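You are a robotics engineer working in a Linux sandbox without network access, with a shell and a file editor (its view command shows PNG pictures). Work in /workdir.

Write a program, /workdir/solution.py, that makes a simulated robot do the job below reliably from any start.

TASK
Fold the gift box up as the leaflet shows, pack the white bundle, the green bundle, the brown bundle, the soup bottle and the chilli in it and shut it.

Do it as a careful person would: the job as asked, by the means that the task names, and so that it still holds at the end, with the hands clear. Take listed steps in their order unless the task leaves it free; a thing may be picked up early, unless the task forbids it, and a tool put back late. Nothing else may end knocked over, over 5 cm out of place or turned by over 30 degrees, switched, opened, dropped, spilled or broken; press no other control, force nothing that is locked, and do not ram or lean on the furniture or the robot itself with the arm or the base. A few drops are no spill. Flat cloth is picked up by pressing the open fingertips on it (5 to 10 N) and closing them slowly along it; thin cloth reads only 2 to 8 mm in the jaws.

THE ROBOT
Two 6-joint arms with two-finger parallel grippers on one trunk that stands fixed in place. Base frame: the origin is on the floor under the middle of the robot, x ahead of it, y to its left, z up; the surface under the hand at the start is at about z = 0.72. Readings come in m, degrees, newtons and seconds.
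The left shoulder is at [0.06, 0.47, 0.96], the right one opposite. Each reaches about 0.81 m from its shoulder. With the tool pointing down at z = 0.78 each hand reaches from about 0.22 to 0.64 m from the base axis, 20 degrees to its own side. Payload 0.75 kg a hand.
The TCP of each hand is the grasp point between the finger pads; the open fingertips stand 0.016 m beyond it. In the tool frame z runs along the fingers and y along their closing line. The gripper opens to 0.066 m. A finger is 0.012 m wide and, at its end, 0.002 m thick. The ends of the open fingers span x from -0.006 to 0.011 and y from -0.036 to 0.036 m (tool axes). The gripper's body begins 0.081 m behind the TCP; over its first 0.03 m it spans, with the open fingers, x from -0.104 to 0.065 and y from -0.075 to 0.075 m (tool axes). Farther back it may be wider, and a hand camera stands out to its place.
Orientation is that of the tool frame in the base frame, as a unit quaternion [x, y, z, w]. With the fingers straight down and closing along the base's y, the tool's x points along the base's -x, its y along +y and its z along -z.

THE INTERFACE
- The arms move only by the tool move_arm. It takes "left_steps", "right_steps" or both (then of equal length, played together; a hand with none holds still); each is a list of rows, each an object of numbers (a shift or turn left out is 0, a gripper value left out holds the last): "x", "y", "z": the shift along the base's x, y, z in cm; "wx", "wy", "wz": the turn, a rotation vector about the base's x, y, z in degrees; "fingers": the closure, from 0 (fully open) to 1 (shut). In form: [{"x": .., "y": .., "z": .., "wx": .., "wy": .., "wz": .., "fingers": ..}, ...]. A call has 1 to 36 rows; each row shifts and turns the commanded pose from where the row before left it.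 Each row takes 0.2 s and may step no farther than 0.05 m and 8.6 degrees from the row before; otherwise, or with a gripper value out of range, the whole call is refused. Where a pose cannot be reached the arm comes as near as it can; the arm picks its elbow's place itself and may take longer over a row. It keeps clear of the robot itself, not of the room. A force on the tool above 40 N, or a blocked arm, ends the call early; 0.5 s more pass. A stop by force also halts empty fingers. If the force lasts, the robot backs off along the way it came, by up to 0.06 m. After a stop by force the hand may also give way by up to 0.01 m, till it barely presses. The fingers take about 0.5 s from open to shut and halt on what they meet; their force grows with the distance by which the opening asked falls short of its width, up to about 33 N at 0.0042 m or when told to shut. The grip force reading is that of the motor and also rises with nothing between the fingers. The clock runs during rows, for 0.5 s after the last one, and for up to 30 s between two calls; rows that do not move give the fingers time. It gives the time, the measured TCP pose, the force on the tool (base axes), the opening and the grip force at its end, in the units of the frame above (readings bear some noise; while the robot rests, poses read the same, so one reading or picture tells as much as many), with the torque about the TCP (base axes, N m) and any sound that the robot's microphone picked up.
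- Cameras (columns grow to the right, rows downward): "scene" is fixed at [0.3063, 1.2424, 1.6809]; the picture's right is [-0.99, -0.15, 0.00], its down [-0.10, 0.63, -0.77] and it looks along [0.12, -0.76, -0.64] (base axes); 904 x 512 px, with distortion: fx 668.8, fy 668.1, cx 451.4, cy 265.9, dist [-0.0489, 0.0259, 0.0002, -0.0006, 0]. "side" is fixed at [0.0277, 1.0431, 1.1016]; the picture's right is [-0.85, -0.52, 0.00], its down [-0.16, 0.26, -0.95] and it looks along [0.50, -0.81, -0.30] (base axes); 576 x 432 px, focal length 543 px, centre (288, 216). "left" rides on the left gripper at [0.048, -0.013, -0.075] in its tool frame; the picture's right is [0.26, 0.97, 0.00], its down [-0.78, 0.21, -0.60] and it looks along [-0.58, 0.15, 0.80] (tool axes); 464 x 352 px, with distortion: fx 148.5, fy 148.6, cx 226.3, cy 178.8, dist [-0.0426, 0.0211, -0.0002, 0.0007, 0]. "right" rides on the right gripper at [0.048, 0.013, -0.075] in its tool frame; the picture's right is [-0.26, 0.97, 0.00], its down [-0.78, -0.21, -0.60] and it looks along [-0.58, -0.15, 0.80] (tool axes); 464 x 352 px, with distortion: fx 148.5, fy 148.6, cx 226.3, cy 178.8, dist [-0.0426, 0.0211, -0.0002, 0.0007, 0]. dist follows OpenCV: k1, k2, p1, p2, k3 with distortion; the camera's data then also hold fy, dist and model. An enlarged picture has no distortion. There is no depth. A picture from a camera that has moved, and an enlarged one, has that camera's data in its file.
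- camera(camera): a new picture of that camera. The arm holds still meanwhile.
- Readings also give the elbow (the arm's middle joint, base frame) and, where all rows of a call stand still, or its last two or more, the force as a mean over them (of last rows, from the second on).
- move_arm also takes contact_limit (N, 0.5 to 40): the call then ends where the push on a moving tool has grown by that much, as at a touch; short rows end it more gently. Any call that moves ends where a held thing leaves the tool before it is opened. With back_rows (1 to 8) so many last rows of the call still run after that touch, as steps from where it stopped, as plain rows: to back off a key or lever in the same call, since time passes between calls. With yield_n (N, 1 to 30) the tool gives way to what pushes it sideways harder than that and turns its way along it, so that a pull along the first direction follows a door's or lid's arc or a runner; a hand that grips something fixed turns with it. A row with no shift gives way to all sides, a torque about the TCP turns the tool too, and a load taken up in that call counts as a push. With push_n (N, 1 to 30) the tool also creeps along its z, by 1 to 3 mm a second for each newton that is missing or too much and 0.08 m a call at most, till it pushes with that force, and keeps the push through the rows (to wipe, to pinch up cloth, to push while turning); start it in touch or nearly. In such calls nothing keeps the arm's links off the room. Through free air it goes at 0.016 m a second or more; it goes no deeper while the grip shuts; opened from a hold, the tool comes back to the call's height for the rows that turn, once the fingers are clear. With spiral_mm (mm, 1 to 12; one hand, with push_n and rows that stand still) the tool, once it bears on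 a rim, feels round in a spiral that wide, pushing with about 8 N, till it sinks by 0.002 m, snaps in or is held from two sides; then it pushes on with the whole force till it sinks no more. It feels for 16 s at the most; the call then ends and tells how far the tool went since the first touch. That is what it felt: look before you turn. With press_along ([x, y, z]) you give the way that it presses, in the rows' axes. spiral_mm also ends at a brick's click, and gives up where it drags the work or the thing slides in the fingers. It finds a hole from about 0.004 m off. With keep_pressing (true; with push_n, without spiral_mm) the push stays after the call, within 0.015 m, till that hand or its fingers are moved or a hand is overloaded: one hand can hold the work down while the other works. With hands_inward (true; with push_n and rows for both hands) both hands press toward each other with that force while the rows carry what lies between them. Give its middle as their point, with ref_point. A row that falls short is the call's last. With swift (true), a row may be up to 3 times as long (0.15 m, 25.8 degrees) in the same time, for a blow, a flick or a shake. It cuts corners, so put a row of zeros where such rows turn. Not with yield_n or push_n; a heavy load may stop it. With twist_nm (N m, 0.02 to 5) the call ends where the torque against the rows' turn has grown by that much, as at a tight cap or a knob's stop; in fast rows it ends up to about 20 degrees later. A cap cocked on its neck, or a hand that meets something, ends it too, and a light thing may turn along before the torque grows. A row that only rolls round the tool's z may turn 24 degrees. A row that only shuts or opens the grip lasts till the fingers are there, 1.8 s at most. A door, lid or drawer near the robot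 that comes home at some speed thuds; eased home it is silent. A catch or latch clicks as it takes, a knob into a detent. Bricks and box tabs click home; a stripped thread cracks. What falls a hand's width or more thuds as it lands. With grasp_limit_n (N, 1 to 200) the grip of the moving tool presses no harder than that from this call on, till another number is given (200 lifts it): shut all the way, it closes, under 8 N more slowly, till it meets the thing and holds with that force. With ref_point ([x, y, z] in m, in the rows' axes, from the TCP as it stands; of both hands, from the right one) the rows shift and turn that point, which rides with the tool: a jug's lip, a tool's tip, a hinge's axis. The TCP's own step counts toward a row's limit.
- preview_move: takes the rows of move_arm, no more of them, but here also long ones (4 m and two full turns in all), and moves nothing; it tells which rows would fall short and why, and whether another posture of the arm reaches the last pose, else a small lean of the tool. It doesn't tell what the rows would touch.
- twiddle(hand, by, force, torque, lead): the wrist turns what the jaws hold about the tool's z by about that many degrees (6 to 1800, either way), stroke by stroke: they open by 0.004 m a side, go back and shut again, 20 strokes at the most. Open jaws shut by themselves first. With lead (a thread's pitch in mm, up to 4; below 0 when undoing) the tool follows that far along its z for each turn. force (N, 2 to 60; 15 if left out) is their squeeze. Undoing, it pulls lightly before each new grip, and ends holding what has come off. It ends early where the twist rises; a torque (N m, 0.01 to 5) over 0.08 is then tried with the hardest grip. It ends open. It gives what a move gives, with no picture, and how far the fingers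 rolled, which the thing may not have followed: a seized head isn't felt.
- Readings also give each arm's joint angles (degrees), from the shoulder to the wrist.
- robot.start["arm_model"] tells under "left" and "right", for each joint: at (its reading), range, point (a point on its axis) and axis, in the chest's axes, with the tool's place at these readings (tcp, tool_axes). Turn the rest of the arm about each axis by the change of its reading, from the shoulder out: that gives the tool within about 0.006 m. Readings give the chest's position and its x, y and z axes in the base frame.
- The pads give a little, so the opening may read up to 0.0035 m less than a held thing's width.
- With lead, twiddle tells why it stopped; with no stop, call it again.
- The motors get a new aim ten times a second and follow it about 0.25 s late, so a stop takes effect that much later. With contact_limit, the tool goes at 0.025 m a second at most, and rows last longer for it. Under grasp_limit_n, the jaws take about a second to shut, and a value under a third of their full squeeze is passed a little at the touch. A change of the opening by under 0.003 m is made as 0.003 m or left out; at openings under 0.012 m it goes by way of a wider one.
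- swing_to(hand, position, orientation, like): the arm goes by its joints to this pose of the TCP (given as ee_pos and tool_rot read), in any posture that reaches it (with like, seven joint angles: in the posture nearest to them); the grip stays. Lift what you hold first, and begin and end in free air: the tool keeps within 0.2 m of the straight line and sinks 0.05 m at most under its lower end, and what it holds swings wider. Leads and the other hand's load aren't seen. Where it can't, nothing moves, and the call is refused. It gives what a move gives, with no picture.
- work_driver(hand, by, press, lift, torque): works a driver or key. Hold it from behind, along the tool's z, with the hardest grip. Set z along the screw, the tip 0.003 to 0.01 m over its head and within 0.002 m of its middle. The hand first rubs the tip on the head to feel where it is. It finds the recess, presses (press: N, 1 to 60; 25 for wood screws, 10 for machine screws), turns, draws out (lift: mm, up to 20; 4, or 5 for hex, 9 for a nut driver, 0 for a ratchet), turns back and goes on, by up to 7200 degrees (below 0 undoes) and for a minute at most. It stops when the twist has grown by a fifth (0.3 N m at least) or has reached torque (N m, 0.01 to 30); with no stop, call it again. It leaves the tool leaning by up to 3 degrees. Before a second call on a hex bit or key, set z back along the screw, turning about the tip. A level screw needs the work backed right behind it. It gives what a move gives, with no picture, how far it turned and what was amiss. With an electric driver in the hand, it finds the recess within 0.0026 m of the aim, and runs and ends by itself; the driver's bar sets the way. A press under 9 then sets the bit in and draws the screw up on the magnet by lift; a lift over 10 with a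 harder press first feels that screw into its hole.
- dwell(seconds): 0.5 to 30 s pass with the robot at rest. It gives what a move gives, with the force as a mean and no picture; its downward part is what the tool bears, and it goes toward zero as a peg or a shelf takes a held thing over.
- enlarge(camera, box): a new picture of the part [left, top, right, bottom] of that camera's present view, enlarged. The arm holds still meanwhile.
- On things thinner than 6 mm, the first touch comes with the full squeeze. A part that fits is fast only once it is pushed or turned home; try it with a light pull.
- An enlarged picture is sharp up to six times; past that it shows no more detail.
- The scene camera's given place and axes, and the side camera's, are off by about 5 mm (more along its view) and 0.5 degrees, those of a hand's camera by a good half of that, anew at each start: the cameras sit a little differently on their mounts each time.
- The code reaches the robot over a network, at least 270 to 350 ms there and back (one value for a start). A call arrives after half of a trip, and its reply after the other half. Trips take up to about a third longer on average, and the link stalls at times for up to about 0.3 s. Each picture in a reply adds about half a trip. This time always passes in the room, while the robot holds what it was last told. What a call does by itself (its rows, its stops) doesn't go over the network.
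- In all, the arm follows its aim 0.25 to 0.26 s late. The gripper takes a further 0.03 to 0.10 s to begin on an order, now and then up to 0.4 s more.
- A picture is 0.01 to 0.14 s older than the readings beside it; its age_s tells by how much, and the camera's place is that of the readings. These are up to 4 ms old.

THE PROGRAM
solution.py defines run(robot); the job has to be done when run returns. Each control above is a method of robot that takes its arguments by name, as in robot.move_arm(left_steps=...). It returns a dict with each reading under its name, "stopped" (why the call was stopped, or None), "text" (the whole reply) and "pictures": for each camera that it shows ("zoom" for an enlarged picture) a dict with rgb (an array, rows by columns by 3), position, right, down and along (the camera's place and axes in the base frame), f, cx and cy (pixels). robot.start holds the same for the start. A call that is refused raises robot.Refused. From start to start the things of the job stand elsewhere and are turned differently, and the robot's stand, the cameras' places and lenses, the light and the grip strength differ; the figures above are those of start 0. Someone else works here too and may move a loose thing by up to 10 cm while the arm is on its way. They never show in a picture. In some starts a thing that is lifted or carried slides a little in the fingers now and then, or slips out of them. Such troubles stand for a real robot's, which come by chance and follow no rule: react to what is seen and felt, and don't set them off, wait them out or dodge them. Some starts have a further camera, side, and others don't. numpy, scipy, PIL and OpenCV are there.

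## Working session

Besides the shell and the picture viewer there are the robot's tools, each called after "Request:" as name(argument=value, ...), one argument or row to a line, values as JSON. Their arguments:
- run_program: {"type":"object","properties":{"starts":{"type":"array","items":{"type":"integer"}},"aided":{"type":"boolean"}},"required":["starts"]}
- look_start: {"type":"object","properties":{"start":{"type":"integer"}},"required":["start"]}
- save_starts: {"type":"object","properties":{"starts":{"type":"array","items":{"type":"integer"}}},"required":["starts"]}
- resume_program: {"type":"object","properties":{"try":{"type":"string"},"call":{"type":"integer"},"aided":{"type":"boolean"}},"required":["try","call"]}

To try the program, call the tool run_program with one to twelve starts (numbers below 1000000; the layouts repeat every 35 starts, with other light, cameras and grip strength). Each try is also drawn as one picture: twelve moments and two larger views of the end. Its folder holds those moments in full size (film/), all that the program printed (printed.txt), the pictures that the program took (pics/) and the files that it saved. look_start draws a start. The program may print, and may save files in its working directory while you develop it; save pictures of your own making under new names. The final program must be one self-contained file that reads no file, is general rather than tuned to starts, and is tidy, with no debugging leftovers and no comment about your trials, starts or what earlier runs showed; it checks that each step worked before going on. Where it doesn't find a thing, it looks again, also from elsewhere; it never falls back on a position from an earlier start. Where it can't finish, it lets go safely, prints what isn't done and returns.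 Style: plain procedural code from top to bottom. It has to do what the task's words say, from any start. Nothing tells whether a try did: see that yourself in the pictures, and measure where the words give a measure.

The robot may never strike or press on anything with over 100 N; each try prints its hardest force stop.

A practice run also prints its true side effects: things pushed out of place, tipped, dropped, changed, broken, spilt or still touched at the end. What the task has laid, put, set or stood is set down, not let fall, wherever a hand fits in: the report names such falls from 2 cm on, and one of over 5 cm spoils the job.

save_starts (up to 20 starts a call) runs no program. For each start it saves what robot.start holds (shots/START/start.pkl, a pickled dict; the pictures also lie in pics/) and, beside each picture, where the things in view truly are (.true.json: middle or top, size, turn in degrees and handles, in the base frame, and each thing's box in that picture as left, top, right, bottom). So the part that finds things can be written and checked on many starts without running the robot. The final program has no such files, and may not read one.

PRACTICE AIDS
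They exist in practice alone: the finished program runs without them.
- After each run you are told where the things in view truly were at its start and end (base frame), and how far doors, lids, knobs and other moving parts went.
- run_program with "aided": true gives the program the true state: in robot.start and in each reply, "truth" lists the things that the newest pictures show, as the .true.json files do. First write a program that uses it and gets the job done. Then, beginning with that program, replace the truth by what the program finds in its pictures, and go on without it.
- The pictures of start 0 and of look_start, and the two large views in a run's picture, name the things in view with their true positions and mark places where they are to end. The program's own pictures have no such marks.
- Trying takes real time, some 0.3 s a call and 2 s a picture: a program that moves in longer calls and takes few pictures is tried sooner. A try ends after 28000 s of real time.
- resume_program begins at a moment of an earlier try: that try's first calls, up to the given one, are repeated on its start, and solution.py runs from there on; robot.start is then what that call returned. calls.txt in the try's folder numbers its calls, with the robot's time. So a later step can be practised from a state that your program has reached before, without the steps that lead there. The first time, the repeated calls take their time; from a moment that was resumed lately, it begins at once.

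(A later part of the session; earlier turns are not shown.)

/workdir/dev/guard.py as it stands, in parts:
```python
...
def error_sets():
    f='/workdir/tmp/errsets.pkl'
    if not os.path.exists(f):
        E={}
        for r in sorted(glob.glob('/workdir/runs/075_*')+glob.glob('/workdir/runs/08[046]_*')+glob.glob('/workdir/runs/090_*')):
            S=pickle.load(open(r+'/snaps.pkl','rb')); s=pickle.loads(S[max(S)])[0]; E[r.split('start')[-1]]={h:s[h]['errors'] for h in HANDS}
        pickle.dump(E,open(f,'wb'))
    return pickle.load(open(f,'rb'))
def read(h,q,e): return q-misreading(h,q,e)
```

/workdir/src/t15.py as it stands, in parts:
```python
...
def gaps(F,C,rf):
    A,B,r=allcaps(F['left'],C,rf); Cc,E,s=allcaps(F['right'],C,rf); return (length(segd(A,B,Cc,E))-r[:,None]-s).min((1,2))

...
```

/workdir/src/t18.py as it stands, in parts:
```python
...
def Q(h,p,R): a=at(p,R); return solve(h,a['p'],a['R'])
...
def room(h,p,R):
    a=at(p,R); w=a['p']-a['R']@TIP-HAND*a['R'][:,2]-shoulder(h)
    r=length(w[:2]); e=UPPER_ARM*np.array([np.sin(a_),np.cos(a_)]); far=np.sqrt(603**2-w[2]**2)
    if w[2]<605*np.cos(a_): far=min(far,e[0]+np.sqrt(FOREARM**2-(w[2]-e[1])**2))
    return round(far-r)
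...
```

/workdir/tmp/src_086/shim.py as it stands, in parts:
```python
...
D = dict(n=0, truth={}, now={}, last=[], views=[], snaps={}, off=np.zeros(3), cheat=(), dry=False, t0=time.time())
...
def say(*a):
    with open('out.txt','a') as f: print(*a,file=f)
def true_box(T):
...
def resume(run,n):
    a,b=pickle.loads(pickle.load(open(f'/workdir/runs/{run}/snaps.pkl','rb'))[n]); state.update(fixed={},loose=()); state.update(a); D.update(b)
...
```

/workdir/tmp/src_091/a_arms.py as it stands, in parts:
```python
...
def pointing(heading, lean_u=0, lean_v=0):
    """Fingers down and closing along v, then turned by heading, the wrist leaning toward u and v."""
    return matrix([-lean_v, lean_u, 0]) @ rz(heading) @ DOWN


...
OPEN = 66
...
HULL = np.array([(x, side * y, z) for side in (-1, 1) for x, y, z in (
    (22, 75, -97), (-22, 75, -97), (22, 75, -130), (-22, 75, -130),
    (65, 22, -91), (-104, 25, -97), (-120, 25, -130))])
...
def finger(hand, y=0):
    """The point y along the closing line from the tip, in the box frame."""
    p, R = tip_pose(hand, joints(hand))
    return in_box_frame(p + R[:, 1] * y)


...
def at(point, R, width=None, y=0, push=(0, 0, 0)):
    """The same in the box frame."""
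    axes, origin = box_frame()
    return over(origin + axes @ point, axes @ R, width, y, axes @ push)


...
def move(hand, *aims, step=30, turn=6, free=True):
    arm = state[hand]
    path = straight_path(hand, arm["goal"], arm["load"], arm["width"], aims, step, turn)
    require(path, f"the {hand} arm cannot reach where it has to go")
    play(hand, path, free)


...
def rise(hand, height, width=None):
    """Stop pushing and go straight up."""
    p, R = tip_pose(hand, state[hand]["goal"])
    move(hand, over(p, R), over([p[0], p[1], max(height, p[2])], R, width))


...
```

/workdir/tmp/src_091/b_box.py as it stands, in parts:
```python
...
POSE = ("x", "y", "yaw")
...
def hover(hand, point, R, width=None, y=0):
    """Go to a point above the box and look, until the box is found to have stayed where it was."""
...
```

```bash
cd /workdir/src; cat t16.py t17.py t18.py x_rec2.py dry.py; cat ../dev/caps.py; ls ../dev
```

```text
exec(open('/workdir/src/off.py').read()); fresh(); exec(open('/workdir/dev/guard.py').read())
REC=pickle.load(open('/workdir/tmp/rec2.pkl','rb')); E=error_sets(); G={}
for r in REC:
    h=r['hand']; o='left' if h=='right' else 'right'; qo,lo,wo=r['other']
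    P=[{h:(q+lead(h,q,l)[0],w),o:(qo,wo)} for q,l,w in r['path']]
    g=gaps([p['left'] for p in P],[p['right'] for p in P])
    for gi,p in zip(g,P):
        if gi<62: G.setdefault(h[0]+' '+' '.join(r['name'].split()[-3:]),[]).append((gi,p))
print(len(E),'error sets')
for n,v in G.items():
    v=sorted(v,key=lambda x:x[0])[:6]; M={}
    for k,e in E.items(): M[k]=gaps(*[[(read(h,p[h][0],e[h]),p[h][1]) for _,p in v] for h in HANDS]).min()
    m=np.array(list(M.values())); print('%-46s nominal %3.0f mean %3.0f sd %2.0f z %.1f'%(n,v[0][0],m.mean(),m.std(),m.mean()/m.std()),[(k,round(M[k])) for k in sorted(M,key=M.get)[:2]])
exec(open('/workdir/src/off.py').read()); fresh(); exec(open('/workdir/dev/guard.py').read())
REC=pickle.load(open('/workdir/tmp/rec2.pkl','rb')); state['box']=dict(zip(POSE,FRONT_STATION))
def path(key,h): return [(q+lead(h,q,l)[0],w) for r in REC if key in r['name'] and r['hand']==h for q,l,w in r['path']]
def Q(h,p,R): a=at(p,R); return solve(h,a['p'],a['R'])
N,Fe,I=path('NFE','right'),path('FFE','right'),path('pry:In','right')
for u,v,lu,lv in [(0,25,0,20),(0,25,0,28),(0,35,0,28),(0,40,0,28),(0,35,0,30),(0,25,0,33),(15,35,0,28)]:
    R=pointing(90,lu,lv); q=Q('left',(u,v,4),R); q2=Q('left',(u,v,130),R)
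    print((u,v,lu,lv),[round(gaps([(a,40)]*len(P),P).min()) for a,P in((q,N),(q,Fe),(q2,I))],'low',round((HULL@R.T)[:,2].min()+4))
r=[r for r in REC if 'lock_front_w hold_wall_to hover' in r['name']][0]; qo,_,wo=r['other']
print([(tuple(in_box_frame(tip_pose('left',q)[0]).round().tolist()),round(g)) for (q,_,w),g in zip(r['path'],gaps([(q+lead('left',q,l)[0],w) for q,l,w in r['path']],[(qo,wo)]*len(r['path'])))])
a=r['path'][0][0]; b=r['path'][-1][0]
for p,R in [((-68,25,110),(75,-20,14)),((-68,0,110),(75,-20,14)),((-60,25,130),(75,-20,14)),((-68,-20,120),(75,-20,14))]:
    m=Q('left',p,pointing(*R)); qs=np.r_[np.linspace(a,m,8),np.linspace(m,b,8)]
    print(p,R,gaps([(q+lead('left',q,np.zeros(6))[0],66) for q in qs],[(qo,wo)]*16).round())
exec(open('/workdir/src/off.py').read()); fresh(); exec(open('/workdir/dev/guard.py').read())
REC=pickle.load(open('/workdir/tmp/rec2.pkl','rb')); state['box']=dict(zip(POSE,FRONT_STATION))
def path(key,h): return [(q+lead(h,q,l)[0],w) for r in REC if key in r['name'] and r['hand']==h for q,l,w in r['path']]
def Q(h,p,R): a=at(p,R); return solve(h,a['p'],a['R'])
N,Fe,I=path('NFE','right'),path('FFE','right'),path('pry:In','right')

a_=np.radians(68.5+ELBOW_KINK)
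def room(h,p,R):
    a=at(p,R); w=a['p']-a['R']@TIP-HAND*a['R'][:,2]-shoulder(h)
    r=length(w[:2]); e=UPPER_ARM*np.array([np.sin(a_),np.cos(a_)]); far=np.sqrt(603**2-w[2]**2)
    if w[2]<605*np.cos(a_): far=min(far,e[0]+np.sqrt(FOREARM**2-(w[2]-e[1])**2))
    return round(far-r)
for u,v,hd,lu,lv in [(0,25,90,0,20),(0,25,90,8,28),(0,25,90,12,28),(20,25,90,0,28),(30,25,90,0,28),(30,25,90,0,20),(30,25,90,5,24),(20,25,90,8,28),(15,25,90,10,28),(20,25,90,12,28),(10,30,90,12,28),(35,20,90,5,28),(20,25,70,8,28),(20,25,110,8,28)]:
    R=pointing(hd,lu,lv); q=Q('left',(u,v,4),R); q2=Q('left',(u,v,130),R)
    print((u,v,hd,lu,lv),[round(gaps([(a,40)]*len(P),P).min()) for a,P in((q,N),(q,Fe),(q2,I))],'low',round((HULL@R.T)[:,2].min()+4),'room',room('left',(u,v,4),R),room('left',(u,v,130),R))
def main():
    global play0, slide, calibrate
    REC=[]; p0=play0
    def play0(hand,path,free):
        f=sys._getframe(1); names=[]
        while f.f_code.co_name!='main':
            if f.f_code.co_name not in('play','move','work','wrapped','swing','steps','press'): names.append(f.f_code.co_name[:12]+(':'+SHORT[f.f_locals['name']] if f.f_locals.get('name') in SHORT else ''))
            f=f.f_back
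        o='left' if hand=='right' else 'right'
        REC.append(dict(name=' '.join(names[::-1]),hand=hand,path=[(state[hand]['goal'],state[hand]['load'],state[hand]['width'])]+path,other=(state[o]['goal'],state[o]['load'],state[o]['width'])))
        p0(hand,path,free)
    def slide(st):
        state['station']=st; state['box'].update(zip(POSE,st)); A=box_frame()[0].T
        hold('left',(0,25),A@pointing(90,0,20),0); rise('left',120)
        spot=np.clip(2.5*st[2],-80,80),265
        swing("left", at((*spot, 120), pointing(-90)))
        hold('right',(0,-25),A@pointing(90,0,-np.interp(st[1],[50,145],[20,42])),0,7); hold('left',spot,pointing(-90),0,14); rise('left',120); rise('right',120); rest('right')
        hover('left',(0,25,120),A@pointing(90,0,20),OPEN)
    def calibrate(s): pass
    state['rounds']=[0]; rest('right'); rest('left')
    try:
        for s in STEPS[2:]:
            if s not in(pack_things,clear_table): s()
    finally: pickle.dump(REC,open('/workdir/tmp/rec2.pkl','wb'))
import sys,pickle,json,os,numpy as np
os.chdir('/workdir/tmp')
for s in map(int,sys.argv[1:]):
    open('out.txt','w').close(); G={}; exec(compile(open('/workdir/solution.py').read(),'solution.py','exec'),G); S=G['state']
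    class Dry:
        Refused=KeyError
        def __init__(z):
            z.start=pickle.load(open(f'/workdir/shots/{s}/start.pkl','rb')); z.pics=z.start.pop('pictures'); z.r=dict(z.start,text='t:',stopped=None)
            z.start['truth']=[t for c in z.pics for t in json.load(open(f'/workdir/shots/{s}/pics/000_{c}.true.json'))['things']]
        def move_arm(z,**k):
            for h in('left','right'):
                q=S[h]['goal']; z.r[h+'_ee_pos']=G['forward'](h,q)[0]/1000+[0,0,.72]; z.r[h+'_joint angles']=np.insert(q,2,0)
                for row in k.get(h+'_steps',[]):
                    if 'fingers' in row:
                        w=66*(1-row['fingers']); f=sys._getframe()
                        while f and w==0:
                            n=f.f_code.co_name; w={'twist_ear':2,'raise_lid':2,'roll_inner_wall':10}.get(n,0) or (n=='pry' and f.f_locals['depth']+2) or (n=='take' and f.f_locals['wide']); f=f.f_back
                        z.r[h+'_gripper_width']=w/1000
                    assert np.linalg.norm([row.get(a,0) for a in 'xyz'])<5 and np.linalg.norm([row.get('w'+a,0) for a in 'xyz'])<8.6,row
            z.r['t']+=1+.2*max(len(k.get(h+'_steps',[])) for h in('left','right')); S['clicks']+=1
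            return dict(z.r)
        def dwell(z,seconds): z.r['t']+=seconds; return dict(z.r)
        def camera(z,camera): return dict(pictures={camera:z.pics[camera]})
    def cal(stands):
        if not S['rounds']: S['rounds']=[0]; S['box']={k:v for k,v in G['true_box'](G['D']['truth']).items() if k in('x','y','yaw')}
        for h in stands:
            for st in stands[h]:
                if G['solve'](h,np.array(st[:3]),G['pointing'](*st[3:])) is None: print('bad stand',h,st)
            G['rest'](h)
    G['calibrate']=cal; G['lid_is_down0']=G['lid_is_down']; G['lid_is_down']=lambda:G['lid_is_down0']() or 1; G['D']['dry']=True; G['snap']=lambda:0; G['run'](Dry()); L=open('out.txt').read().split('\n')
    if os.environ.get('P'): print('\n'.join(l for l in L if os.environ['P'] in l))
    print(s,L[-2][:250])
CAP0=np.array([[0,-65,-113,0,65,-113,27],[50,0,-105,50,0,-115,28],[-100,0,-115,-20,0,-115,30],[0,0,-130,0,0,-216,42],[0,8,-5,0,15,-90,14]],float)
def caps(h,q,w,C=CAP0,rf=40):
    p,R,_=forward(h,q); t=p+R@TIP; M=R*[1,HANDS[h],1]
    A=np.r_[C[:-1,:3],[C[-1,:3]+[0,w/2,0]],[(C[-1,:3]+[0,w/2,0])*[1,-1,1]]]@M.T+t
    B=np.r_[C[:-1,3:6],[C[-1,3:6]+[0,w/2,0]],[(C[-1,3:6]+[0,w/2,0])*[1,-1,1]]]@M.T+t
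    wr=p-HAND*R[:,2]; el=shoulder(h)+rz(HANDS[h]*q[0])@ry(q[1]+ELBOW_KINK)@UP*UPPER_ARM
    return np.r_[A,[wr]],np.r_[B,[el]],np.r_[C[:,6],C[-1,6],rf]
def segd(A,B,C,E):
    u=(B-A)[...,:,None,:]; v=(E-C)[...,None,:,:]; w=A[...,:,None,:]-C[...,None,:,:]
    a=(u*u).sum(-1)+1e-9; b=(u*v).sum(-1); c=(v*v).sum(-1)+1e-9; d=(u*w).sum(-1); e=(v*w).sum(-1)
    s=np.clip((b*e-c*d)/(a*c-b*b+1e-9),0,1); t=np.clip((b*s+e)/c,0,1); s=np.clip((b*t-d)/a,0,1)
    return w+s[...,None]*u-t[...,None]*v
def gap(h,q,w,qo,wo,**k):
    o='left' if h=='right' else 'right'; A,B,r=caps(h,q,w,**k); C,E,s=caps(o,qo,wo,**k)
    V=segd(A,B,C,E); G=length(V)-r[:,None]-s; i=np.unravel_index(G.argmin(),G.shape)
    return G[i],V[i]/length(V[i]),i
box.py
cal.py
caps.py
dry.py
e1.py
e2.py
e3.py
e4.py
e5.py
e6.py
e7.py
e8.py
e9.py
fold.py
guard.py
kin.py
last
lib.py
lib0.py
mk
mont.py
mot.py
mot0.py
plot.py
prystat.py
sum
top.py
```

```bash
cd /workdir/runs; sed -n '83,127p;228,292p' 094_start20018/out.txt | cut -c1-190; cat ../dev/guard.py
```

```text
== pry_sides 293 t691
296 slide:6 see l 169/0.98 [-0.  -0.1  0.3] 
299 hold:2 see l 168/1.00 [-0.3  0.3  0.2] 
301 hold:4 L(0 25 4.8) e(0 0 2) f(0 0 -2) w0.0 
302 hold:5 L(0 25 4.6) e(0 0 1) f(1 -1 -16) w0.0 
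303 drag:7 L(-1 26 4.2) e(-2 1 0) f(1 3 -14) w0.0 [404,144,6,t0]
304 drag:7 L(-1 27 4.3) e(-1 2 0) f(2 -1 -14) w0.0 [404,145,6,t0]
305 drag:8 L(-1 26 4.4) e(0 0 1) f(0 -1 -2) w0.0 [405,144,6,t0]
309 slide:6 see l 167/0.98 [ 0.1 -1.   0.4] 
312 pry:16 see l 108/0.98 [0.2 0.5 0.5] 
315 pry:19 L(128 44 0.6) e(1 -1 -1) f(-1 1 1) w65.8 [404,145,6,t0]
316 pry:20 L(130 43 -0.0) e(2 -1 0) f(-2 1 -19) w65.9 
317 pry:21 L(128 42 -0.1) e(0 -2 0) f(-1 1 -19) w57.1 [407,144,6,t0]
318 pry:25 L(128 42 -0.4) e(0 0 0) f(-2 1 -19) w57.3 
319 pry:25 L(130 43 -0.5) e(2 0 0) f(-3 2 -19) w53.1 
320 pry:30 L(124 42 18.1) e(-1 0 2) f(-1 1 -20) w49.8 [405,144,7,t0] FS39
324 pry:16 see l 121/0.96 [ 1.4 -4.5  0.1] 
327 pry:19 L(-128 1 3.2) e(-1 1 2) f(1 -1 -3) w65.0 [400,146,7,t0]
328 pry:20 L(-128 1 2.9) e(0 0 1) f(0 0 -21) w64.6 
329 pry:21 L(-130 1 2.7) e(-2 0 1) f(1 -1 -21) w56.2 [398,145,7,t0]
330 pry:25 L(-135 1 2.9) e(-5 0 1) f(1 0 -21) w46.6 
331 ! ["left hand out of reach, approached as far as the arm can: row 2 (row 2: the arm would meet the robot's body; short by 0.003 m and 0.0 degrees)"]
331 pry:30 L(-135 1 2.9) e(0 0 0) f(0 0 0) w46.4 
TROUBLE 331 Trouble('the left arm was stopped on its way') pry_sides:1281 pry:1190 work:304 move:299 play:1666 play:270 
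332 let_go:5 L(-135 1 2.9) e(0 0 1) f(0 0 -2) w46.4 
333 let_go:6 L(-137 1 3.1) e(-2 -1 1) f(1 -1 -2) w61.3 [400,145,7,t0]
334 ! ["left hand out of reach, approached as far as the arm can: row 1 (row 1: the arm would meet the robot's body; short by 0.004 m and 0.0 degrees)"]
335 let_go:5 R(-97 -431 167.0) e(-2 -1 -1) f(0 0 2) w65.8 
336 let_go:6 R(-97 -431 167.0) e(-2 -1 -1) f(0 0 2) w65.8 
== pry_sides 338 t815
341 slide:6 see l 168/0.98 [-0.1 -0.8 -0. ] 
344 slide:6 see l 162/0.98 [ 0.1 -1.   0. ] 
347 hold:2 see l 164/0.98 [ 0.2 -0.3  0.1] 
349 hold:4 L(2 24 4.7) e(2 -1 2) f(-1 1 -1) w0.0 [404,155,6,t0] FS15
350 hold:5 L(2 24 4.4) e(0 0 1) f(1 -1 -16) w0.0 
351 drag:7 L(2 27 3.9) e(0 3 0) f(3 -2 -13) w0.0 [420,149,6,t0]
352 drag:7 L(3 26 4.4) e(1 2 0) f(0 -3 -14) w0.0 [420,149,7,t0]
353 drag:8 L(3 25 4.2) e(0 -1 1) f(0 0 -1) w0.0 [421,148,6,t0]
357 slide:6 see l 167/0.99 [0.7 1.2 0.5] 
361 pry:16 see l 121/0.97 [ 1.3 -3.6  0.8] 
364 pry:19 L(-127 1 3.2) e(0 1 2) f(1 -2 -4) w65.9 [420,148,6,t0]
365 pry:20 L(-128 1 3.0) e(0 0 1) f(1 -1 -22) w65.4 
366 pry:21 L(-135 1 2.6) e(-7 0 0) f(3 -2 -23) w50.6 [416,147,6,t0]
367 pry:30 L(-128 2 18.7) e(1 1 0) f(-1 1 -18) w49.4 [416,146,6,t0] NS38
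== raise_sides_and_back_ears 368 t878
== raise_wings_and_flap 558 t1364
562 slide:6 see l 211/0.99 [ 0.9 -1.7 -0.1] NBE80/83 FBE73/68
565 hold:2 see l 207/1.00 [ 1.1 -1.3 -0.2] NBE80/83 FBE73/68
567 hold:4 L(1 24 5.0) e(1 -1 2) f(0 0 -1) w0.0 
568 hold:5 L(1 24 4.8) e(0 0 1) f(0 0 -15) w0.0 
569 drag:7 L(-1 25 4.8) e(-2 2 0) f(1 -4 -14) w0.0 [416,-56,0,t0]
570 drag:7 L(-1 25 4.5) e(-2 2 0) f(3 -3 -15) w0.0 
571 drag:8 L(1 24 5.4) e(2 -1 2) f(0 0 0) w0.0 [416,-57,0,t0]
575 slide:6 see l 210/1.00 [ 1.4 -2.  -0.2] NBE78/83 FBE73/68
578 pry:16 see l 228/1.00 [ 1.1  0.8 -0.3] 
581 pry:19 L(119 239 2.7) e(1 -1 1) f(-1 0 0) w57.0 [415,-56,0,t0]
582 pry:20 L(120 239 -0.3) e(1 0 -2) f(-2 1 -17) w57.3 
583 pry:21 L(118 238 -0.5) e(-1 -1 -2) f(-1 1 -18) w49.9 [417,-57,0,t0]
584 pry:25 L(118 238 -0.7) e(0 0 0) f(-1 0 -20) w49.8 
585 pry:25 L(121 238 -0.7) e(2 0 0) f(-1 0 -21) w45.4 
586 pry:30 L(115 237 15.6) e(-1 -1 1) f(0 0 -20) w42.2 [418,-57,0,t0] FW39
590 pry:16 see l 355/0.99 [ 2.2 -2.6 -0. ] NBE78/83
593 pry:19 L(-119 240 2.5) e(0 0 1) f(0 -1 -2) w56.3 [416,-56,1,t0]
594 pry:20 L(-119 240 2.4) e(0 0 1) f(0 -1 -22) w56.0 
595 pry:21 L(-121 240 2.1) e(-2 0 1) f(1 -1 -23) w50.7 [413,-56,1,t0]
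596 pry:25 L(-125 240 2.1) e(-4 1 0) f(1 0 -21) w44.0 
597 pry:30 L(-119 241 15.7) e(1 1 -1) f(0 0 -18) w42.6 FW15 NW39
601 pry:16 see l 65/1.00 [ 0.4  0.4 -0.2] 
604 pry:19 L(0 310 1.6) e(0 0 0) f(0 0 0) w56.5 [416,-58,1,t0] NW15
605 pry:20 L(1 309 0.6) e(1 -1 0) f(0 0 -20) w56.3 [416,-57,1,t0]
606 pry:21 L(1 308 0.6) e(1 -2 0) f(0 0 -20) w51.0 
607 pry:25 L(1 308 0.6) e(0 0 0) f(1 -1 -23) w51.0 
608 pry:25 L(0 312 0.8) e(0 4 1) f(0 -1 -22) w42.1 
609 pry:30 L(1 306 15.5) e(0 -2 1) f(-1 1 -19) w41.4 Fl39
615 hold:2 see r 191/1.00 [ 0.1 -0.6 -0.2] NBE79/83
617 hold:4 R(-38 176 6.1) e(2 1 3) f(0 1 -2) w0.0 [417,-57,1,t0] Fl16
618 hold:5 R(-37 176 5.4) e(1 0 0) f(1 2 -22) w0.0 
621 fold_up:4 see l 93/0.99 [ 0.5 -0.9 -0.4] NBE79/83
624 push_over:17 L(-25 249 13.5) e(4 -1 3) f(-1 1 -4) w65.9 [414,-62,-2,t0] NW163
625 push_over:20 L(-24 249 8.3) e(4 -1 3) f(0 0 -10) w65.9 NW172
629 fold_up:10 see l 89/0.99 [ 0.8 -0.9  0.1] NBE79/83
632 fold_up:10 see l 93/0.99 [ 0.6 -1.2  0.1] NBE79/83
635 fold_up:4 see l 102/1.00 [1.7 0.2 0.5] NBE79/83 Fl11/16
638 push_over:17 L(28 248 12.9) e(0 -2 2) f(1 0 -5) w65.9 [417,-60,0,t0] FW162 NW93
639 push_over:20 L(26 248 7.1) e(-2 -2 2) f(0 0 -9) w65.9 FW172
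643 fold_up:10 see l 125/1.00 [3.1 0.5 0.2] NBE79/83 Fl11/16
646 fold_up:4 see l 97/1.00 [1.5 0.5 0.1] NBE79/83 Fl11/15
649 push_over:17 L(63 238 36.8) e(3 -2 2) f(-2 -1 -1) w65.9 [413,-62,-2,t0] Fl110 FW92
653 fold_up:10 see l 85/1.00 [1.4 0.4 0.8] NBE79/83
== raise_lid 655 t1602
658 hold:2 see r 164/0.99 [-0.3 -1.7  0.3] NBE79/83 FBE64/68
660 hold:4 R(-51 13 4.3) e(-1 1 1) f(0 -1 0) w0.0 [414,-61,-2,t0]
661 hold:5 R(-51 13 3.8) e(0 0 1) f(0 1 -24) w0.0 
664 raise_lid:11 L(-51 300 18.1) e(-1 0 -2) f(0 0 1) w1.8 Fl57
665 raise_lid:13 L(-50 273 107.0) e(0 0 -2) f(-1 4 6) w1.9 [414,-60,-2,t0] Ba11 Fl50
666 raise_lid:13 L(-51 213 173.6) e(-1 1 -6) f(0 3 12) w1.9 [413,-57,-2,t2] To77 In102 Ba13 Fl40
667 raise_lid:13 L(-49 139 209.0) e(1 5 -12) f(1 -1 16) w1.8 [413,-57,-2,t6] To72 In106 Ba15 Fl15
669 raise_lid:17 L(-51 256 132.8) e(-1 -2 0) f(1 0 0) w1.8 [412,-59,-2,t0] Fr52 In73 Li24 Fl49 NS88 NBE84 NFE85
670 raise_lid:18 L(-50 257 132.9) e(0 0 0) f(-1 1 1) w54.7 Fl45
== pack_things 673 t1663
673 plan right white bundle [ 432. -556.  270.] [270.   0.   0.] [ 412. -107.  358.]
676 look_at_t:7 spot white bundle [0.1 1.5 0. ] 0.30@8
680 take:8 R(31 -483 8.4) e(0 2 -1) f(0 -1 1) w22.7 To42
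699 set_down:6 R(31 -486 10.2) e(0 -1 1) f(0 0 -1) w29.8 
TROUBLE 700 Trouble("the box can't be seen") pack_things:1575 bring:1063 aim_into_box:1028 see_box:1676 see_box:587 
701 let_go:5 L(-67 423 168.8) e(-1 1 1) f(1 0 -2) w54.7 
702 let_go:6 L(-67 424 168.8) e(0 1 1) f(1 0 -2) w65.8 
705 let_go:5 R(32 -484 109.0) e(1 0 1) f(0 0 -1) w29.8 
706 let_go:6 R(32 -484 109.0) e(1 1 1) f(0 0 -1) w44.6 
== pack_things 708 t1741
FITS=[(int(f.split('_')[-2]),pickle.load(open(f,'rb'))) for f in sorted(glob.glob('/workdir/tmp/capfit_?_?.pkl'))]
exec(open('/workdir/dev/caps.py').read())
def frames(h,QW):
    F=[]
    for q,w in QW:
        p,R,_=forward(h,q); F.append((p+R@TIP,R,w,p-HAND*R[:,2],shoulder(h)+rz(HANDS[h]*q[0])@ry(q[1]+ELBOW_KINK)@UP*UPPER_ARM))
    return [np.array(x) for x in zip(*F)]
def allcaps(f,s,C,rf):
    t,M,w,wr,el=f; n=len(t); out=[]
    for P in (C[:,:3],C[:,3:6]):
        P=np.repeat(P[None],n,0); P[:,-1,1]+=w/2; P=np.concatenate([P,P[:,-1:]*[1,-1,1]],1); out.append(np.einsum('nij,nkj->nki',M*[1,s,1],P)+t[:,None])
    return np.concatenate([out[0],wr[:,None]],1),np.concatenate([out[1],el[:,None]],1),np.r_[C[:,6],C[-1,6],rf]
def gaps(L,Rr):
    FL,FR=frames('left',L),frames('right',Rr); G=[]
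    for m,k in FITS:
        A,B,r=allcaps(FL,(-1)**m,**k); C,E,s=allcaps(FR,1,**k); G.append((length(segd(A,B,C,E))-r[:,None]-s).min((1,2)))
    return np.percentile(G,35,axis=0)
def error_sets():
    f='/workdir/tmp/errsets.pkl'
    if not os.path.exists(f):
        E={}
        for r in sorted(glob.glob('/workdir/runs/075_*')+glob.glob('/workdir/runs/08[046]_*')+glob.glob('/workdir/runs/090_*')):
            S=pickle.load(open(r+'/snaps.pkl','rb')); s=pickle.loads(S[max(S)])[0]; E[r.split('start')[-1]]={h:s[h]['errors'] for h in HANDS}
        pickle.dump(E,open(f,'wb'))
    return pickle.load(open(f,'rb'))
def read(h,q,e): return q-misreading(h,q,e)
```

```bash
cd /workdir/src; ./mk x_rec2.py; python3 dry.py 0; cat off.py; cat > t19.py <<'E'
exec(open('/workdir/src/t18.py').read().split('for u,v,hd')[0])
E=error_sets()
def stats(q,w,P):
    g=gaps([(q,w)]*len(P),P); idx=np.argsort(g)[:5]
    m=np.array([gaps([(read('left',q,e['left']),w)]*5,[(read('right',P[i][0],e['right']),P[i][1]) for i in idx]).min() for e in E.values()])
    return '%3.0f/%3.0f+-%.0f min %3.0f @%d/%d'%(g.min(),m.mean(),m.std(),m.min(),idx[0],len(P))
for u,v,hd,lu,lv,w in [(0,25,90,0,20,40),(25,30,90,7,28,40),(0,25,90,0,28,40),(0,35,90,0,28,30),(0,45,90,0,28,30),(0,25,90,8,28,30),(-5,35,90,10,28,30),(0,40,90,5,24,30),(0,45,90,0,20,30),(0,55,90,0,20,30),(40,10,90,7,28,40),(45,10,90,0,24,40),(45,15,90,7,20,40),(40,15,90,12,20,40),(45,0,90,7,28,40),(50,5,90,10,28,30)]:
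    R=pointing(hd,lu,lv); q=Q('left',(u,v,4),R); q2=Q('left',(u,v,130),R)
    print((u,v,hd,lu,lv,w),'|',' | '.join(stats(a,w,P) for a,P in((q,N),(q,Fe),(q2,I))),'low',round((HULL@R.T)[:,2].min()+4),'room',room('left',(u,v,4),R),room('left',(u,v,130),R))
E
python3 t19.py
```

```text
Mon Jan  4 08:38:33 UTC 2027
0 DONE 467 t1087 {'x': 428, 'y': 296, 'yaw': -25, 'Fr': 0, 'To': 0, 'In': 0, 'Ba': 0, 'FS': 0, 'FBE': 0, 'FFE': 0, 'NS': 0, 'NFE': 0}
import pickle,glob,json,time,sys,os
for f in sorted(glob.glob('/workdir/src/[a-e]_*.py')): exec(compile(open(f).read(),f,'exec'))
sys.path.insert(0,'/workdir/dev'); from mont import mont
np.set_printoptions(suppress=True,linewidth=200,precision=1)
def fresh():
    state.clear(); state.update(clicks=0,rounds=[],box=dict(x=380,y=220,yaw=0),things={},fixed={},loose=(),**{h:dict(errors=np.zeros(16),width=OPEN) for h in HANDS})
def draw(view,box,k=2,im=None,col=(0,0,255)):
    if im is None: im=cv2.resize(view['rgb'][...,::-1],None,fx=k,fy=k,interpolation=cv2.INTER_CUBIC)
    for q in project(view,rims(box)[0]): cv2.circle(im,tuple(map(int,(q*k-.5)*16)),8,col,-1,cv2.LINE_AA,4)
    return im
def load(run):
    fresh(); V=pickle.load(open(f'/workdir/runs/{run}/views.pkl','rb')); S=pickle.load(open(f'/workdir/runs/{run}/snaps.pkl','rb')); state.update(pickle.loads(S[max(S)])[0]); return [dict(v,rgb=cv2.imdecode(v['rgb'],1)) if v['rgb'].ndim<3 else v for v in V]
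exec(''.join(l for l in re.findall(r'(?ms)^(TRUE =.*?\n|SHORT =.*?\n|def true_box.*?return b\n)',open('/workdir/src/shim.py').read())))
(0, 25, 90, 0, 20, 40) |   1/  2+-3 min  -4 @64/80 |  39/ 38+-6 min  29 @66/79 |  20/ 21+-6 min  11 @83/88 low 60 room 77 86
(25, 30, 90, 7, 28, 40) |  31/ 32+-6 min  25 @64/80 |  39/ 36+-7 min  27 @46/79 |  37/ 37+-5 min  26 @82/88 low 37 room 62 77
(0, 25, 90, 0, 28, 40) |   7/  8+-5 min   2 @58/80 |  48/ 46+-6 min  37 @54/79 |  33/ 31+-5 min  23 @83/88 low 41 room 94 108
(0, 35, 90, 0, 28, 30) |  14/ 14+-6 min   6 @58/80 |  54/ 52+-5 min  44 @70/79 |  41/ 38+-5 min  30 @1/88 low 41 room 101 116
(0, 45, 90, 0, 28, 30) |  20/ 21+-7 min  11 @61/80 |  59/ 58+-5 min  50 @51/79 |  47/ 46+-5 min  36 @1/88 low 41 room 108 123
(0, 25, 90, 8, 28, 30) |  19/ 19+-6 min  10 @63/80 |  45/ 42+-7 min  30 @45/79 |  33/ 32+-4 min  24 @83/88 low 37 room 73 89
(-5, 35, 90, 10, 28, 30) |  26/ 26+-5 min  17 @63/80 |  52/ 50+-7 min  38 @45/79 |  40/ 39+-4 min  30 @83/88 low 35 room 78 94
(0, 40, 90, 5, 24, 30) |  15/ 17+-5 min   9 @62/80 |  51/ 49+-7 min  39 @64/79 |  41/ 40+-6 min  31 @83/88 low 48 room 85 96
(0, 45, 90, 0, 20, 30) |   8/  9+-5 min   2 @58/80 |  51/ 49+-6 min  39 @64/79 |  37/ 37+-6 min  27 @83/88 low 60 room 92 101
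(0, 55, 90, 0, 20, 30) |  13/ 17+-6 min   7 @59/80 |  57/ 56+-6 min  45 @64/79 |  46/ 45+-7 min  34 @83/88 low 60 room 100 108
(40, 10, 90, 7, 28, 40) |  27/ 28+-6 min  20 @65/80 |  20/ 18+-5 min  11 @46/79 |  22/ 23+-4 min  12 @82/88 low 37 room 37 52
(45, 10, 90, 0, 24, 40) |  11/ 15+-6 min   5 @56/80 |  18/ 16+-4 min  10 @63/79 |  23/ 21+-4 min  13 @84/88 low 50 room 45 56
(45, 15, 90, 7, 20, 40) |  22/ 22+-5 min  14 @3/80 |  10/  9+-5 min   4 @58/79 |  27/ 26+-5 min  18 @82/88 low 56 room 22 31
(40, 15, 90, 12, 20, 40) |  23/ 24+-6 min  15 @3/80 |   5/  8+-4 min   2 @47/79 |  25/ 26+-5 min  15 @82/88 low 53 room 11 22
(45, 0, 90, 7, 28, 40) |  22/ 23+-7 min  14 @3/80 |  11/ 10+-4 min   5 @59/79 |  18/ 16+-4 min   7 @84/88 low 37 room 27 42
(50, 5, 90, 10, 28, 30) |  28/ 30+-7 min  19 @2/80 |  14/ 12+-6 min   4 @47/79 |  21/ 20+-5 min  11 @84/88 low 35 room 18 34
```

```bash
cd /workdir/src; cat > x_in.py <<'E'
def main():
    resume('094_start16002',455)
    def ears(): b=true_box(D['truth']); return np.array([b['far back ear'],b['near back ear']])
    for u,lu,lv,w in [(0,0,28,40),(-5,10,28,30),(-10,12,28,20),(0,8,28,30),(-15,14,28,30),(25,7,28,40),(0,0,20,40)]:
        R=pointing(90,lu,lv)
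        hover('left',(u,0,120),R,OPEN); move('left',at((u,0,70),R,w),at((u,0,15),R)); e0=ears(); z=6+w/2*np.sin(np.radians(lu))
        for v in range(0,64,3):
            move('left',at((u,v,z),R),free=False)
            if abs(ears()-e0).max()>0.4: break
        say((u,lu,lv,w),'v',v,finger('left'),e0,ears(),[n for n in D['now'] if 'back ear' in n],{k:round(x,1) for k,x in true_box(D['truth']).items() if k in POSE})
        move('left',at((u,0,z+5),R)); rise('left',120)
E
./mk x_in.py
```

```text
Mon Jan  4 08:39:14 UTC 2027
```

Request:
resume_program(
  try="094_start16002",
  call=455,
  aided=true,
)

```text
start 16002: the program ran to its end; ended at 1442 s after 200 calls; force stops 0; side effects: none; picture: runs/095_start16002/film.png
truly, at the start (base frame, m): gift box middle [0.378, 0.171, 0.721], turned -6.0 degrees; white bundle middle [0.377, -0.069, 0.73], turned -6.0 degrees; gift box inside top [0.378, 0.173, 0.723], turned -6.0 degrees; green bundle middle [0.509, -0.294, 0.73], turned 177.0 degrees; brown bundle middle [0.586, -0.085, 0.73], turned -17.0 degrees; soup bottle middle [0.607, -0.234, 0.732], turned 180.0 degrees; chilli middle [0.43, -0.197, 0.733], turned -16.0 degrees; gift box front wall middle [0.366, 0.064, 0.721], turned to -0.0 degrees (shut 90.0, open 0.0); gift box wall top middle [0.363, 0.034, 0.721], turned to -0.0 degrees (shut 90.0, open 0.0); gift box right side middle [0.505, 0.158, 0.721], turned to 0.0 degrees (shut 90.0, open 0.0); gift box back wall middle [0.389, 0.279, 0.721], turned to -0.0 degrees (shut 90.0, open 0.0); gift box right front ear middle [0.494, 0.051, 0.721], turned to -0.0 degrees (shut 90.0, open 0.0); gift box inner wall middle [0.36, 0.005, 0.721], turned to -0.0 degrees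 (shut 90.0, open 0.0); gift box left side middle [0.25, 0.185, 0.721], turned to -0.0 degrees (shut 90.0, open 0.0); gift box left front ear middle [0.239, 0.078, 0.721], turned to -0.0 degrees (shut 90.0, open 0.0); gift box right back ear middle [0.516, 0.265, 0.721], turned to 0.0 degrees (shut 90.0, open 0.0)
truly, at the end (base frame, m): gift box middle [0.388, 0.099, 0.722], turned 2.0 degrees; white bundle middle [0.432, -0.546, 0.73], turned -90.0 degrees; gift box inside top [0.388, 0.101, 0.723], turned 2.0 degrees; green bundle middle [0.37, -0.548, 0.73], turned 91.0 degrees; brown bundle middle [0.534, -0.469, 0.73], turned -44.0 degrees; soup bottle middle [0.493, -0.549, 0.732], turned -90.0 degrees; chilli middle [0.309, -0.545, 0.733], turned -45.0 degrees; gift box right side middle [0.49, 0.103, 0.748], turned to 89.0 degrees (shut 90.0, open 0.0); gift box left side middle [0.286, 0.095, 0.748], turned to 89.4 degrees (shut 90.0, open 0.0); gift box left back ear middle [0.312, 0.179, 0.748], turned to 81.0 degrees (shut 90.0, open 0.0); gift box right back ear middle [0.458, 0.187, 0.748], turned to 75.3 degrees (shut 90.0, open 0.0); gift box back wall middle [0.384, 0.207, 0.721], turned to -0.0 degrees (shut 90.0, open 0.0); gift box front wall middle [0.391, -0.009, 0.722], turned to 0.0 degrees (shut 90.0, open 0.0); gift box right front ear middle [0.513, 0.004, 0.748], turned to -43.9 degrees (shut 90.0, open 0.0); gift box left front ear middle [0.273, -0.008, 0.748], turned to -33.3 degrees (shut 90.0, open 0.0); gift box wall top middle [0.393, -0.039, 0.722], turned to -0.0 degrees (shut 90.0, open 0.0)
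truly, parts that move: gift box front wall turns from 90 (shut) to 0 (open) degrees: -0 at the start, -0 to 1 on the way, 0 at the end; gift box wall top turns from 90 (shut) to 0 (open) degrees: -0 at the start, -0 to -0 on the way, -0 at the end; gift box right side turns from 90 (shut) to 0 (open) degrees: 0 at the start, 0 to 160.5 on the way, 89 at the end; gift box back wall turns from 90 (shut) to 0 (open) degrees: -0 at the start, -0.5 to -0 on the way, -0 at the end; gift box right front ear turns from 90 (shut) to 0 (open) degrees: -0 at the start, -77.2 to -0 on the way, -43.9 at the end; gift box inner wall turns from 90 (shut) to 0 (open) degrees: -0 at the start, -0 to -0 on the way, -0 at the end; gift box left side turns from 90 (shut) to 0 (open) degrees: -0 at the start, -0 to 155.4 on the way, 89.4 at the end; gift box left front ear turns from 90 (shut) to 0 (open) degrees: -0 at the start, -60.7 to -0 on the way, -33.3 at the end
```

```bash
cd /workdir/runs; cut -c1-230 095_start16002/out.txt
```

```text
458 main:5 see l 215/1.00 [-0.5 -1.1  0.1] 
(0, 0, 28, 40) v 63 [-1.2 61.1  7. ] [82.9 83.5] [81.8 82.2] ['gift box left back ear', 'gift box right back ear'] {'x': np.float64(385.0), 'y': np.float64(8.0), 'yaw': 0.0}
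486 main:5 see l 163/1.00 [-1.1 -1.1 -0.1] 
489 main:5 see l 167/1.00 [-0.5 -1.5 -0.1] 
(-5, 10, 28, 30) v 60 [-5.  57.5  9.9] [81.6 82.1] [80.1 82.1] ['gift box left back ear', 'gift box right back ear'] {'x': np.float64(386.0), 'y': np.float64(28.0), 'yaw': 1.0}
516 main:5 see l 149/1.00 [-0.5 -1.2 -0.5] FBE83/80
519 main:5 see l 156/1.00 [ 0.1 -0.7 -0.6] FBE83/80
(-10, 12, 28, 20) v 63 [-10.9  60.6   9.5] [79.9 82.1] [79.9 82.1] ['gift box left back ear', 'gift box right back ear'] {'x': np.float64(385.0), 'y': np.float64(62.0), 'yaw': 1.0}
547 main:5 see l 169/1.00 [-0.3 -0.8 -0.6] FBE83/80
550 main:5 see l 184/1.00 [-0.6 -1.  -0.5] FBE83/80
(0, 8, 28, 30) v 54 [-1.3 51.8  9.2] [79.9 82.1] [78.9 82.1] ['gift box left back ear', 'gift box right back ear'] {'x': np.float64(387.0), 'y': np.float64(76.0), 'yaw': 1.0}
575 main:5 see l 132/0.99 [-0.7 -1.2  0. ] FBE83/79
578 main:5 see l 151/1.00 [-0.7 -1.2  0.1] FBE83/79
(-15, 14, 28, 30) v 63 [-15.9  60.5  10.7] [78.8 82.1] [78.8 82.1] ['gift box left back ear', 'gift box right back ear'] {'x': np.float64(386.0), 'y': np.float64(87.0), 'yaw': 1.0}
606 main:5 see l 211/1.00 [ 0.9 -0.7  0.1] FBE82/79
609 main:5 see l 212/1.00 [ 0.7 -1.5  0.1] FBE82/79
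(25, 7, 28, 40) v 39 [25.3 35.9  9.3] [78.8 82.1] [75.6 82.1] ['gift box right back ear', 'gift box left back ear'] {'x': np.float64(388.0), 'y': np.float64(94.0), 'yaw': 2.0}
629 main:5 see l 170/0.99 [ 0.  -0.  -0.2] FBE82/75
632 main:5 see l 164/1.00 [ 0.1 -0.7 -0.1] FBE82/75
(0, 0, 20, 40) v 57 [ 0.1 57.9  6.3] [75.3 82.1] [75.3 81. ] ['gift box left back ear', 'gift box right back ear'] {'x': np.float64(388.0), 'y': np.float64(99.0), 'yaw': 2.0}
DONE 655 t1442 {'x': 388, 'y': 99, 'yaw': 2, 'Fr': 0, 'To': 0, 'Ba': 0, 'FS': 89, 'FBE': 75, 'FFE': -44, 'NS': 89, 'NBE': 81, 'NFE': -33}
```

```bash
cd /workdir/src; cat > x_in.py <<'E'
def main():
    resume('094_start16002',455)
    def ears(): b=true_box(D['truth']); return np.array([b['far back ear'],b['near back ear'],b['y']/3])
    for u,lu,lv,w in [(0,0,28,40),(-5,10,28,30),(-10,12,28,20),(-10,14,28,30),(-15,14,28,30),(0,12,28,30),(-12,14,24,30),(25,7,28,40),(0,0,20,40),(0,0,20,0)]:
        R=pointing(90,lu,lv)
        hover('left',(u,10,120),R,OPEN); move('left',at((u,10,70),R,w),at((u,10,15),R)); e0=ears(); z=9+w/2*np.sin(np.radians(lu))
        for v in range(18,70,3):
            move('left',at((u,v,z),R),free=False)
            if abs(ears()-e0).max()>0.4: break
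        say((u,lu,lv,w),'v',v,finger('left'),ears()-e0,ears())
        move('left',at((u,10,z+5),R)); rise('left',120)
E
./mk x_in.py; cat > t20.py <<'E'
exec(open('/workdir/src/t19.py').read().split('for u,v,hd,lu,lv,w')[0])
for u,v,hd,lu,lv,w in [(-5,25,90,10,28,30),(0,25,90,12,28,30),(-10,25,90,14,28,30),(-10,30,90,14,28,30),(0,25,90,14,28,30),(-10,25,90,16,28,30),(10,20,90,12,28,30),(-10,35,90,14,24,30),(0,25,90,14,26,30),(20,15,90,10,28,40)]:
    R=pointing(hd,lu,lv); q=Q('left',(u,v,4),R); q2=Q('left',(u,v,130),R)
    print((u,v,hd,lu,lv,w),'|',' | '.join(stats(a,w,P) for a,P in((q,N),(q,Fe),(q2,I))),'low',round((HULL@R.T)[:,2].min()+4),'room',room('left',(u,v,4),R),room('left',(u,v,130),R))
E
python3 t20.py
```

```text
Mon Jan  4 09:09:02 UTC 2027
(-5, 25, 90, 10, 28, 30) |  20/ 20+-6 min  10 @63/80 |  46/ 43+-7 min  31 @45/79 |  32/ 31+-4 min  22 @84/88 low 35 room 71 87
(0, 25, 90, 12, 28, 30) |  25/ 25+-5 min  17 @64/80 |  42/ 39+-7 min  28 @45/79 |  33/ 32+-4 min  23 @83/88 low 34 room 62 79
(-10, 25, 90, 14, 28, 30) |  23/ 24+-5 min  15 @57/80 |  45/ 42+-7 min  30 @45/79 |  33/ 30+-4 min  23 @83/88 low 33 room 63 81
(-10, 30, 90, 14, 28, 30) |  26/ 27+-6 min  18 @57/80 |  48/ 45+-7 min  34 @45/79 |  37/ 34+-4 min  27 @83/88 low 33 room 67 84
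(0, 25, 90, 14, 28, 30) |  27/ 28+-5 min  20 @64/80 |  40/ 38+-7 min  27 @45/79 |  32/ 31+-4 min  22 @83/88 low 33 room 56 74
(-10, 25, 90, 16, 28, 30) |  26/ 27+-5 min  19 @64/80 |  43/ 41+-7 min  29 @45/79 |  33/ 30+-4 min  24 @82/88 low 31 room 57 76
(10, 20, 90, 12, 28, 30) |  27/ 27+-6 min  19 @56/80 |  34/ 32+-7 min  21 @45/79 |  29/ 29+-4 min  16 @83/88 low 34 room 51 68
(-10, 35, 90, 14, 24, 30) |  22/ 22+-5 min  14 @64/80 |  45/ 42+-8 min  31 @45/79 |  36/ 35+-6 min  26 @83/88 low 42 room 63 77
(0, 25, 90, 14, 26, 30) |  24/ 25+-6 min  16 @64/80 |  37/ 34+-7 min  23 @45/79 |  32/ 31+-4 min  23 @83/88 low 37 room 53 69
(20, 15, 90, 10, 28, 40) |  25/ 26+-6 min  17 @56/80 |  29/ 26+-7 min  15 @46/79 |  28/ 26+-4 min  14 @83/88 low 35 room 46 63
```

Request:
resume_program(
  try="094_start16002",
  call=455,
  aided=true,
)

```text
start 16002: the program ran to its end; ended at 1414 s after 175 calls; force stops 0; side effects: none; picture: runs/096_start16002/film.png
truly, at the start (base frame, m): gift box middle [0.378, 0.171, 0.721], turned -6.0 degrees; white bundle middle [0.377, -0.069, 0.73], turned -6.0 degrees; gift box inside top [0.378, 0.173, 0.723], turned -6.0 degrees; green bundle middle [0.509, -0.294, 0.73], turned 177.0 degrees; brown bundle middle [0.586, -0.085, 0.73], turned -17.0 degrees; soup bottle middle [0.607, -0.234, 0.732], turned 180.0 degrees; chilli middle [0.43, -0.197, 0.733], turned -16.0 degrees; gift box front wall middle [0.366, 0.064, 0.721], turned to -0.0 degrees (shut 90.0, open 0.0); gift box wall top middle [0.363, 0.034, 0.721], turned to -0.0 degrees (shut 90.0, open 0.0); gift box right side middle [0.505, 0.158, 0.721], turned to 0.0 degrees (shut 90.0, open 0.0); gift box back wall middle [0.389, 0.279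, 0.721], turned to -0.0 degrees (shut 90.0, open 0.0); gift box right front ear middle [0.494, 0.051, 0.721], turned to -0.0 degrees (shut 90.0, open 0.0); gift box inner wall middle [0.36, 0.005, 0.721], turned to -0.0 degrees (shut 90.0, open 0.0); gift box left side middle [0.25, 0.185, 0.721], turned to -0.0 degrees (shut 90.0, open 0.0); gift box left front ear middle [0.239, 0.078, 0.721], turned to -0.0 degrees (shut 90.0, open 0.0); gift box right back ear middle [0.516, 0.265, 0.721], turned to 0.0 degrees (shut 90.0, open 0.0)
truly, at the end (base frame, m): gift box middle [0.389, -0.017, 0.722], turned 1.0 degrees; white bundle middle [0.432, -0.546, 0.73], turned -90.0 degrees; gift box inside top [0.389, -0.015, 0.723], turned 1.0 degrees; green bundle middle [0.37, -0.548, 0.73], turned 91.0 degrees; brown bundle middle [0.534, -0.469, 0.73], turned -44.0 degrees; soup bottle middle [0.493, -0.549, 0.732], turned -90.0 degrees; gift box left back ear middle [0.314, 0.064, 0.748], turned to 81.5 degrees (shut 90.0, open 0.0); gift box right back ear middle [0.462, 0.074, 0.749], turned to 69.2 degrees (shut 90.0, open 0.0); gift box right side middle [0.491, -0.014, 0.748], turned to 88.7 degrees (shut 90.0, open 0.0); gift box left side middle [0.287, -0.019, 0.748], turned to 89.4 degrees (shut 90.0, open 0.0); gift box back wall middle [0.386, 0.092, 0.721], turned to -0.0 degrees (shut 90.0, open 0.0); gift box front wall middle [0.391, -0.125, 0.722], turned to 0.0 degrees (shut 90.0, open 0.0); gift box right front ear middle [0.513, -0.113, 0.748], turned to -44.0 degrees (shut 90.0, open 0.0); gift box left front ear middle [0.273, -0.122, 0.748], turned to -33.3 degrees (shut 90.0, open 0.0); gift box wall top middle [0.392, -0.155, 0.722], turned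 to -0.0 degrees (shut 90.0, open 0.0); gift box inner wall middle [0.392, -0.184, 0.722], turned to -0.0 degrees (shut 90.0, open 0.0)
truly, parts that move: gift box front wall turns from 90 (shut) to 0 (open) degrees: -0 at the start, -0 to -0 on the way, 0 at the end; gift box wall top turns from 90 (shut) to 0 (open) degrees: -0 at the start, -0 to -0 on the way, -0 at the end; gift box right side turns from 90 (shut) to 0 (open) degrees: 0 at the start, 0 to 88.9 on the way, 88.7 at the end; gift box back wall turns from 90 (shut) to 0 (open) degrees: -0 at the start, -0 to -0 on the way, -0 at the end; gift box right front ear turns from 90 (shut) to 0 (open) degrees: -0 at the start, -44 to -0 on the way, -44 at the end; gift box inner wall turns from 90 (shut) to 0 (open) degrees: -0 at the start, -0 to -0 on the way, -0 at the end; gift box left side turns from 90 (shut) to 0 (open) degrees: -0 at the start, -0 to 89.5 on the way, 89.4 at the end; gift box left front ear turns from 90 (shut) to 0 (open) degrees: -0 at the start, -33.3 to -0 on the way, -33.3 at the end
```

```bash
cd /workdir/runs; cut -c1-230 096_start16002/out.txt
```

```text
458 main:5 see l 207/1.00 [-0.7 -1.4  0.2] 
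(0, 0, 28, 40) v 39 [ 0.4 39.2  8.9] [-1.7 -1.9  0. ] [81.2 81.6 -6. ]
472 main:5 see l 171/0.99 [-0.6 -0.5  0.2] 
(-5, 10, 28, 30) v 36 [-5.1 35.5 11. ] [-0.6  0.   0. ] [80.6 81.5 -6. ]
485 main:5 see l 160/1.00 [-0.7 -0.9  0.2] FBE84/81
(-10, 12, 28, 20) v 69 [-10.3  69.3  10.6] [0. 0. 0.] [80.6 81.5 -6. ]
509 main:5 see l 146/1.00 [-0.6 -0.8  0.2] 
(-10, 14, 28, 30) v 36 [-9.6 36.5 11.5] [-0.6  0.   0.3] [80.  81.5 -5.7]
522 main:5 see l 140/1.00 [-0.7 -0.7 -0.1] 
(-15, 14, 28, 30) v 45 [-15.   44.5  11.1] [0.  0.  0.7] [80.4 81.5 -5.3]
538 main:5 see l 161/1.00 [-0.8 -0.3  0. ] 
(0, 12, 28, 30) v 33 [-0.4 32.6 11.4] [-2.8  0.   0. ] [77.6 81.5 -5.7]
550 main:5 see l 144/1.00 [-0.9 -0.6  0. ] 
(-12, 14, 24, 30) v 69 [-11.   69.8  10.9] [0. 0. 0.] [77.2 81.5 -5.7]
574 main:5 see l 197/0.99 [-1.  -0.7  0.1] 
(25, 7, 28, 40) v 30 [24.9 29.4 10.5] [-6.8  0.   0. ] [70.4 81.5 -5.7]
585 main:5 see l 166/1.00 [-0.4 -0.6 -0.1] FBE79/69
(0, 0, 20, 40) v 69 [ 0.3 70.1  7.6] [0. 0. 0.] [69.2 81.5 -5.7]
609 main:5 see l 166/1.00 [-0.8 -0.6  0. ] FBE79/69
(0, 0, 20, 0) v 69 [-1.  70.8  6.4] [0. 0. 0.] [69.2 81.5 -5.7]
DONE 630 t1414 {'x': 389, 'y': -17, 'yaw': 1, 'Fr': 0, 'To': 0, 'In': 0, 'Ba': 0, 'FS': 89, 'FBE': 69, 'FFE': -44, 'NS': 89, 'NBE': 82, 'NFE': -33}
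```

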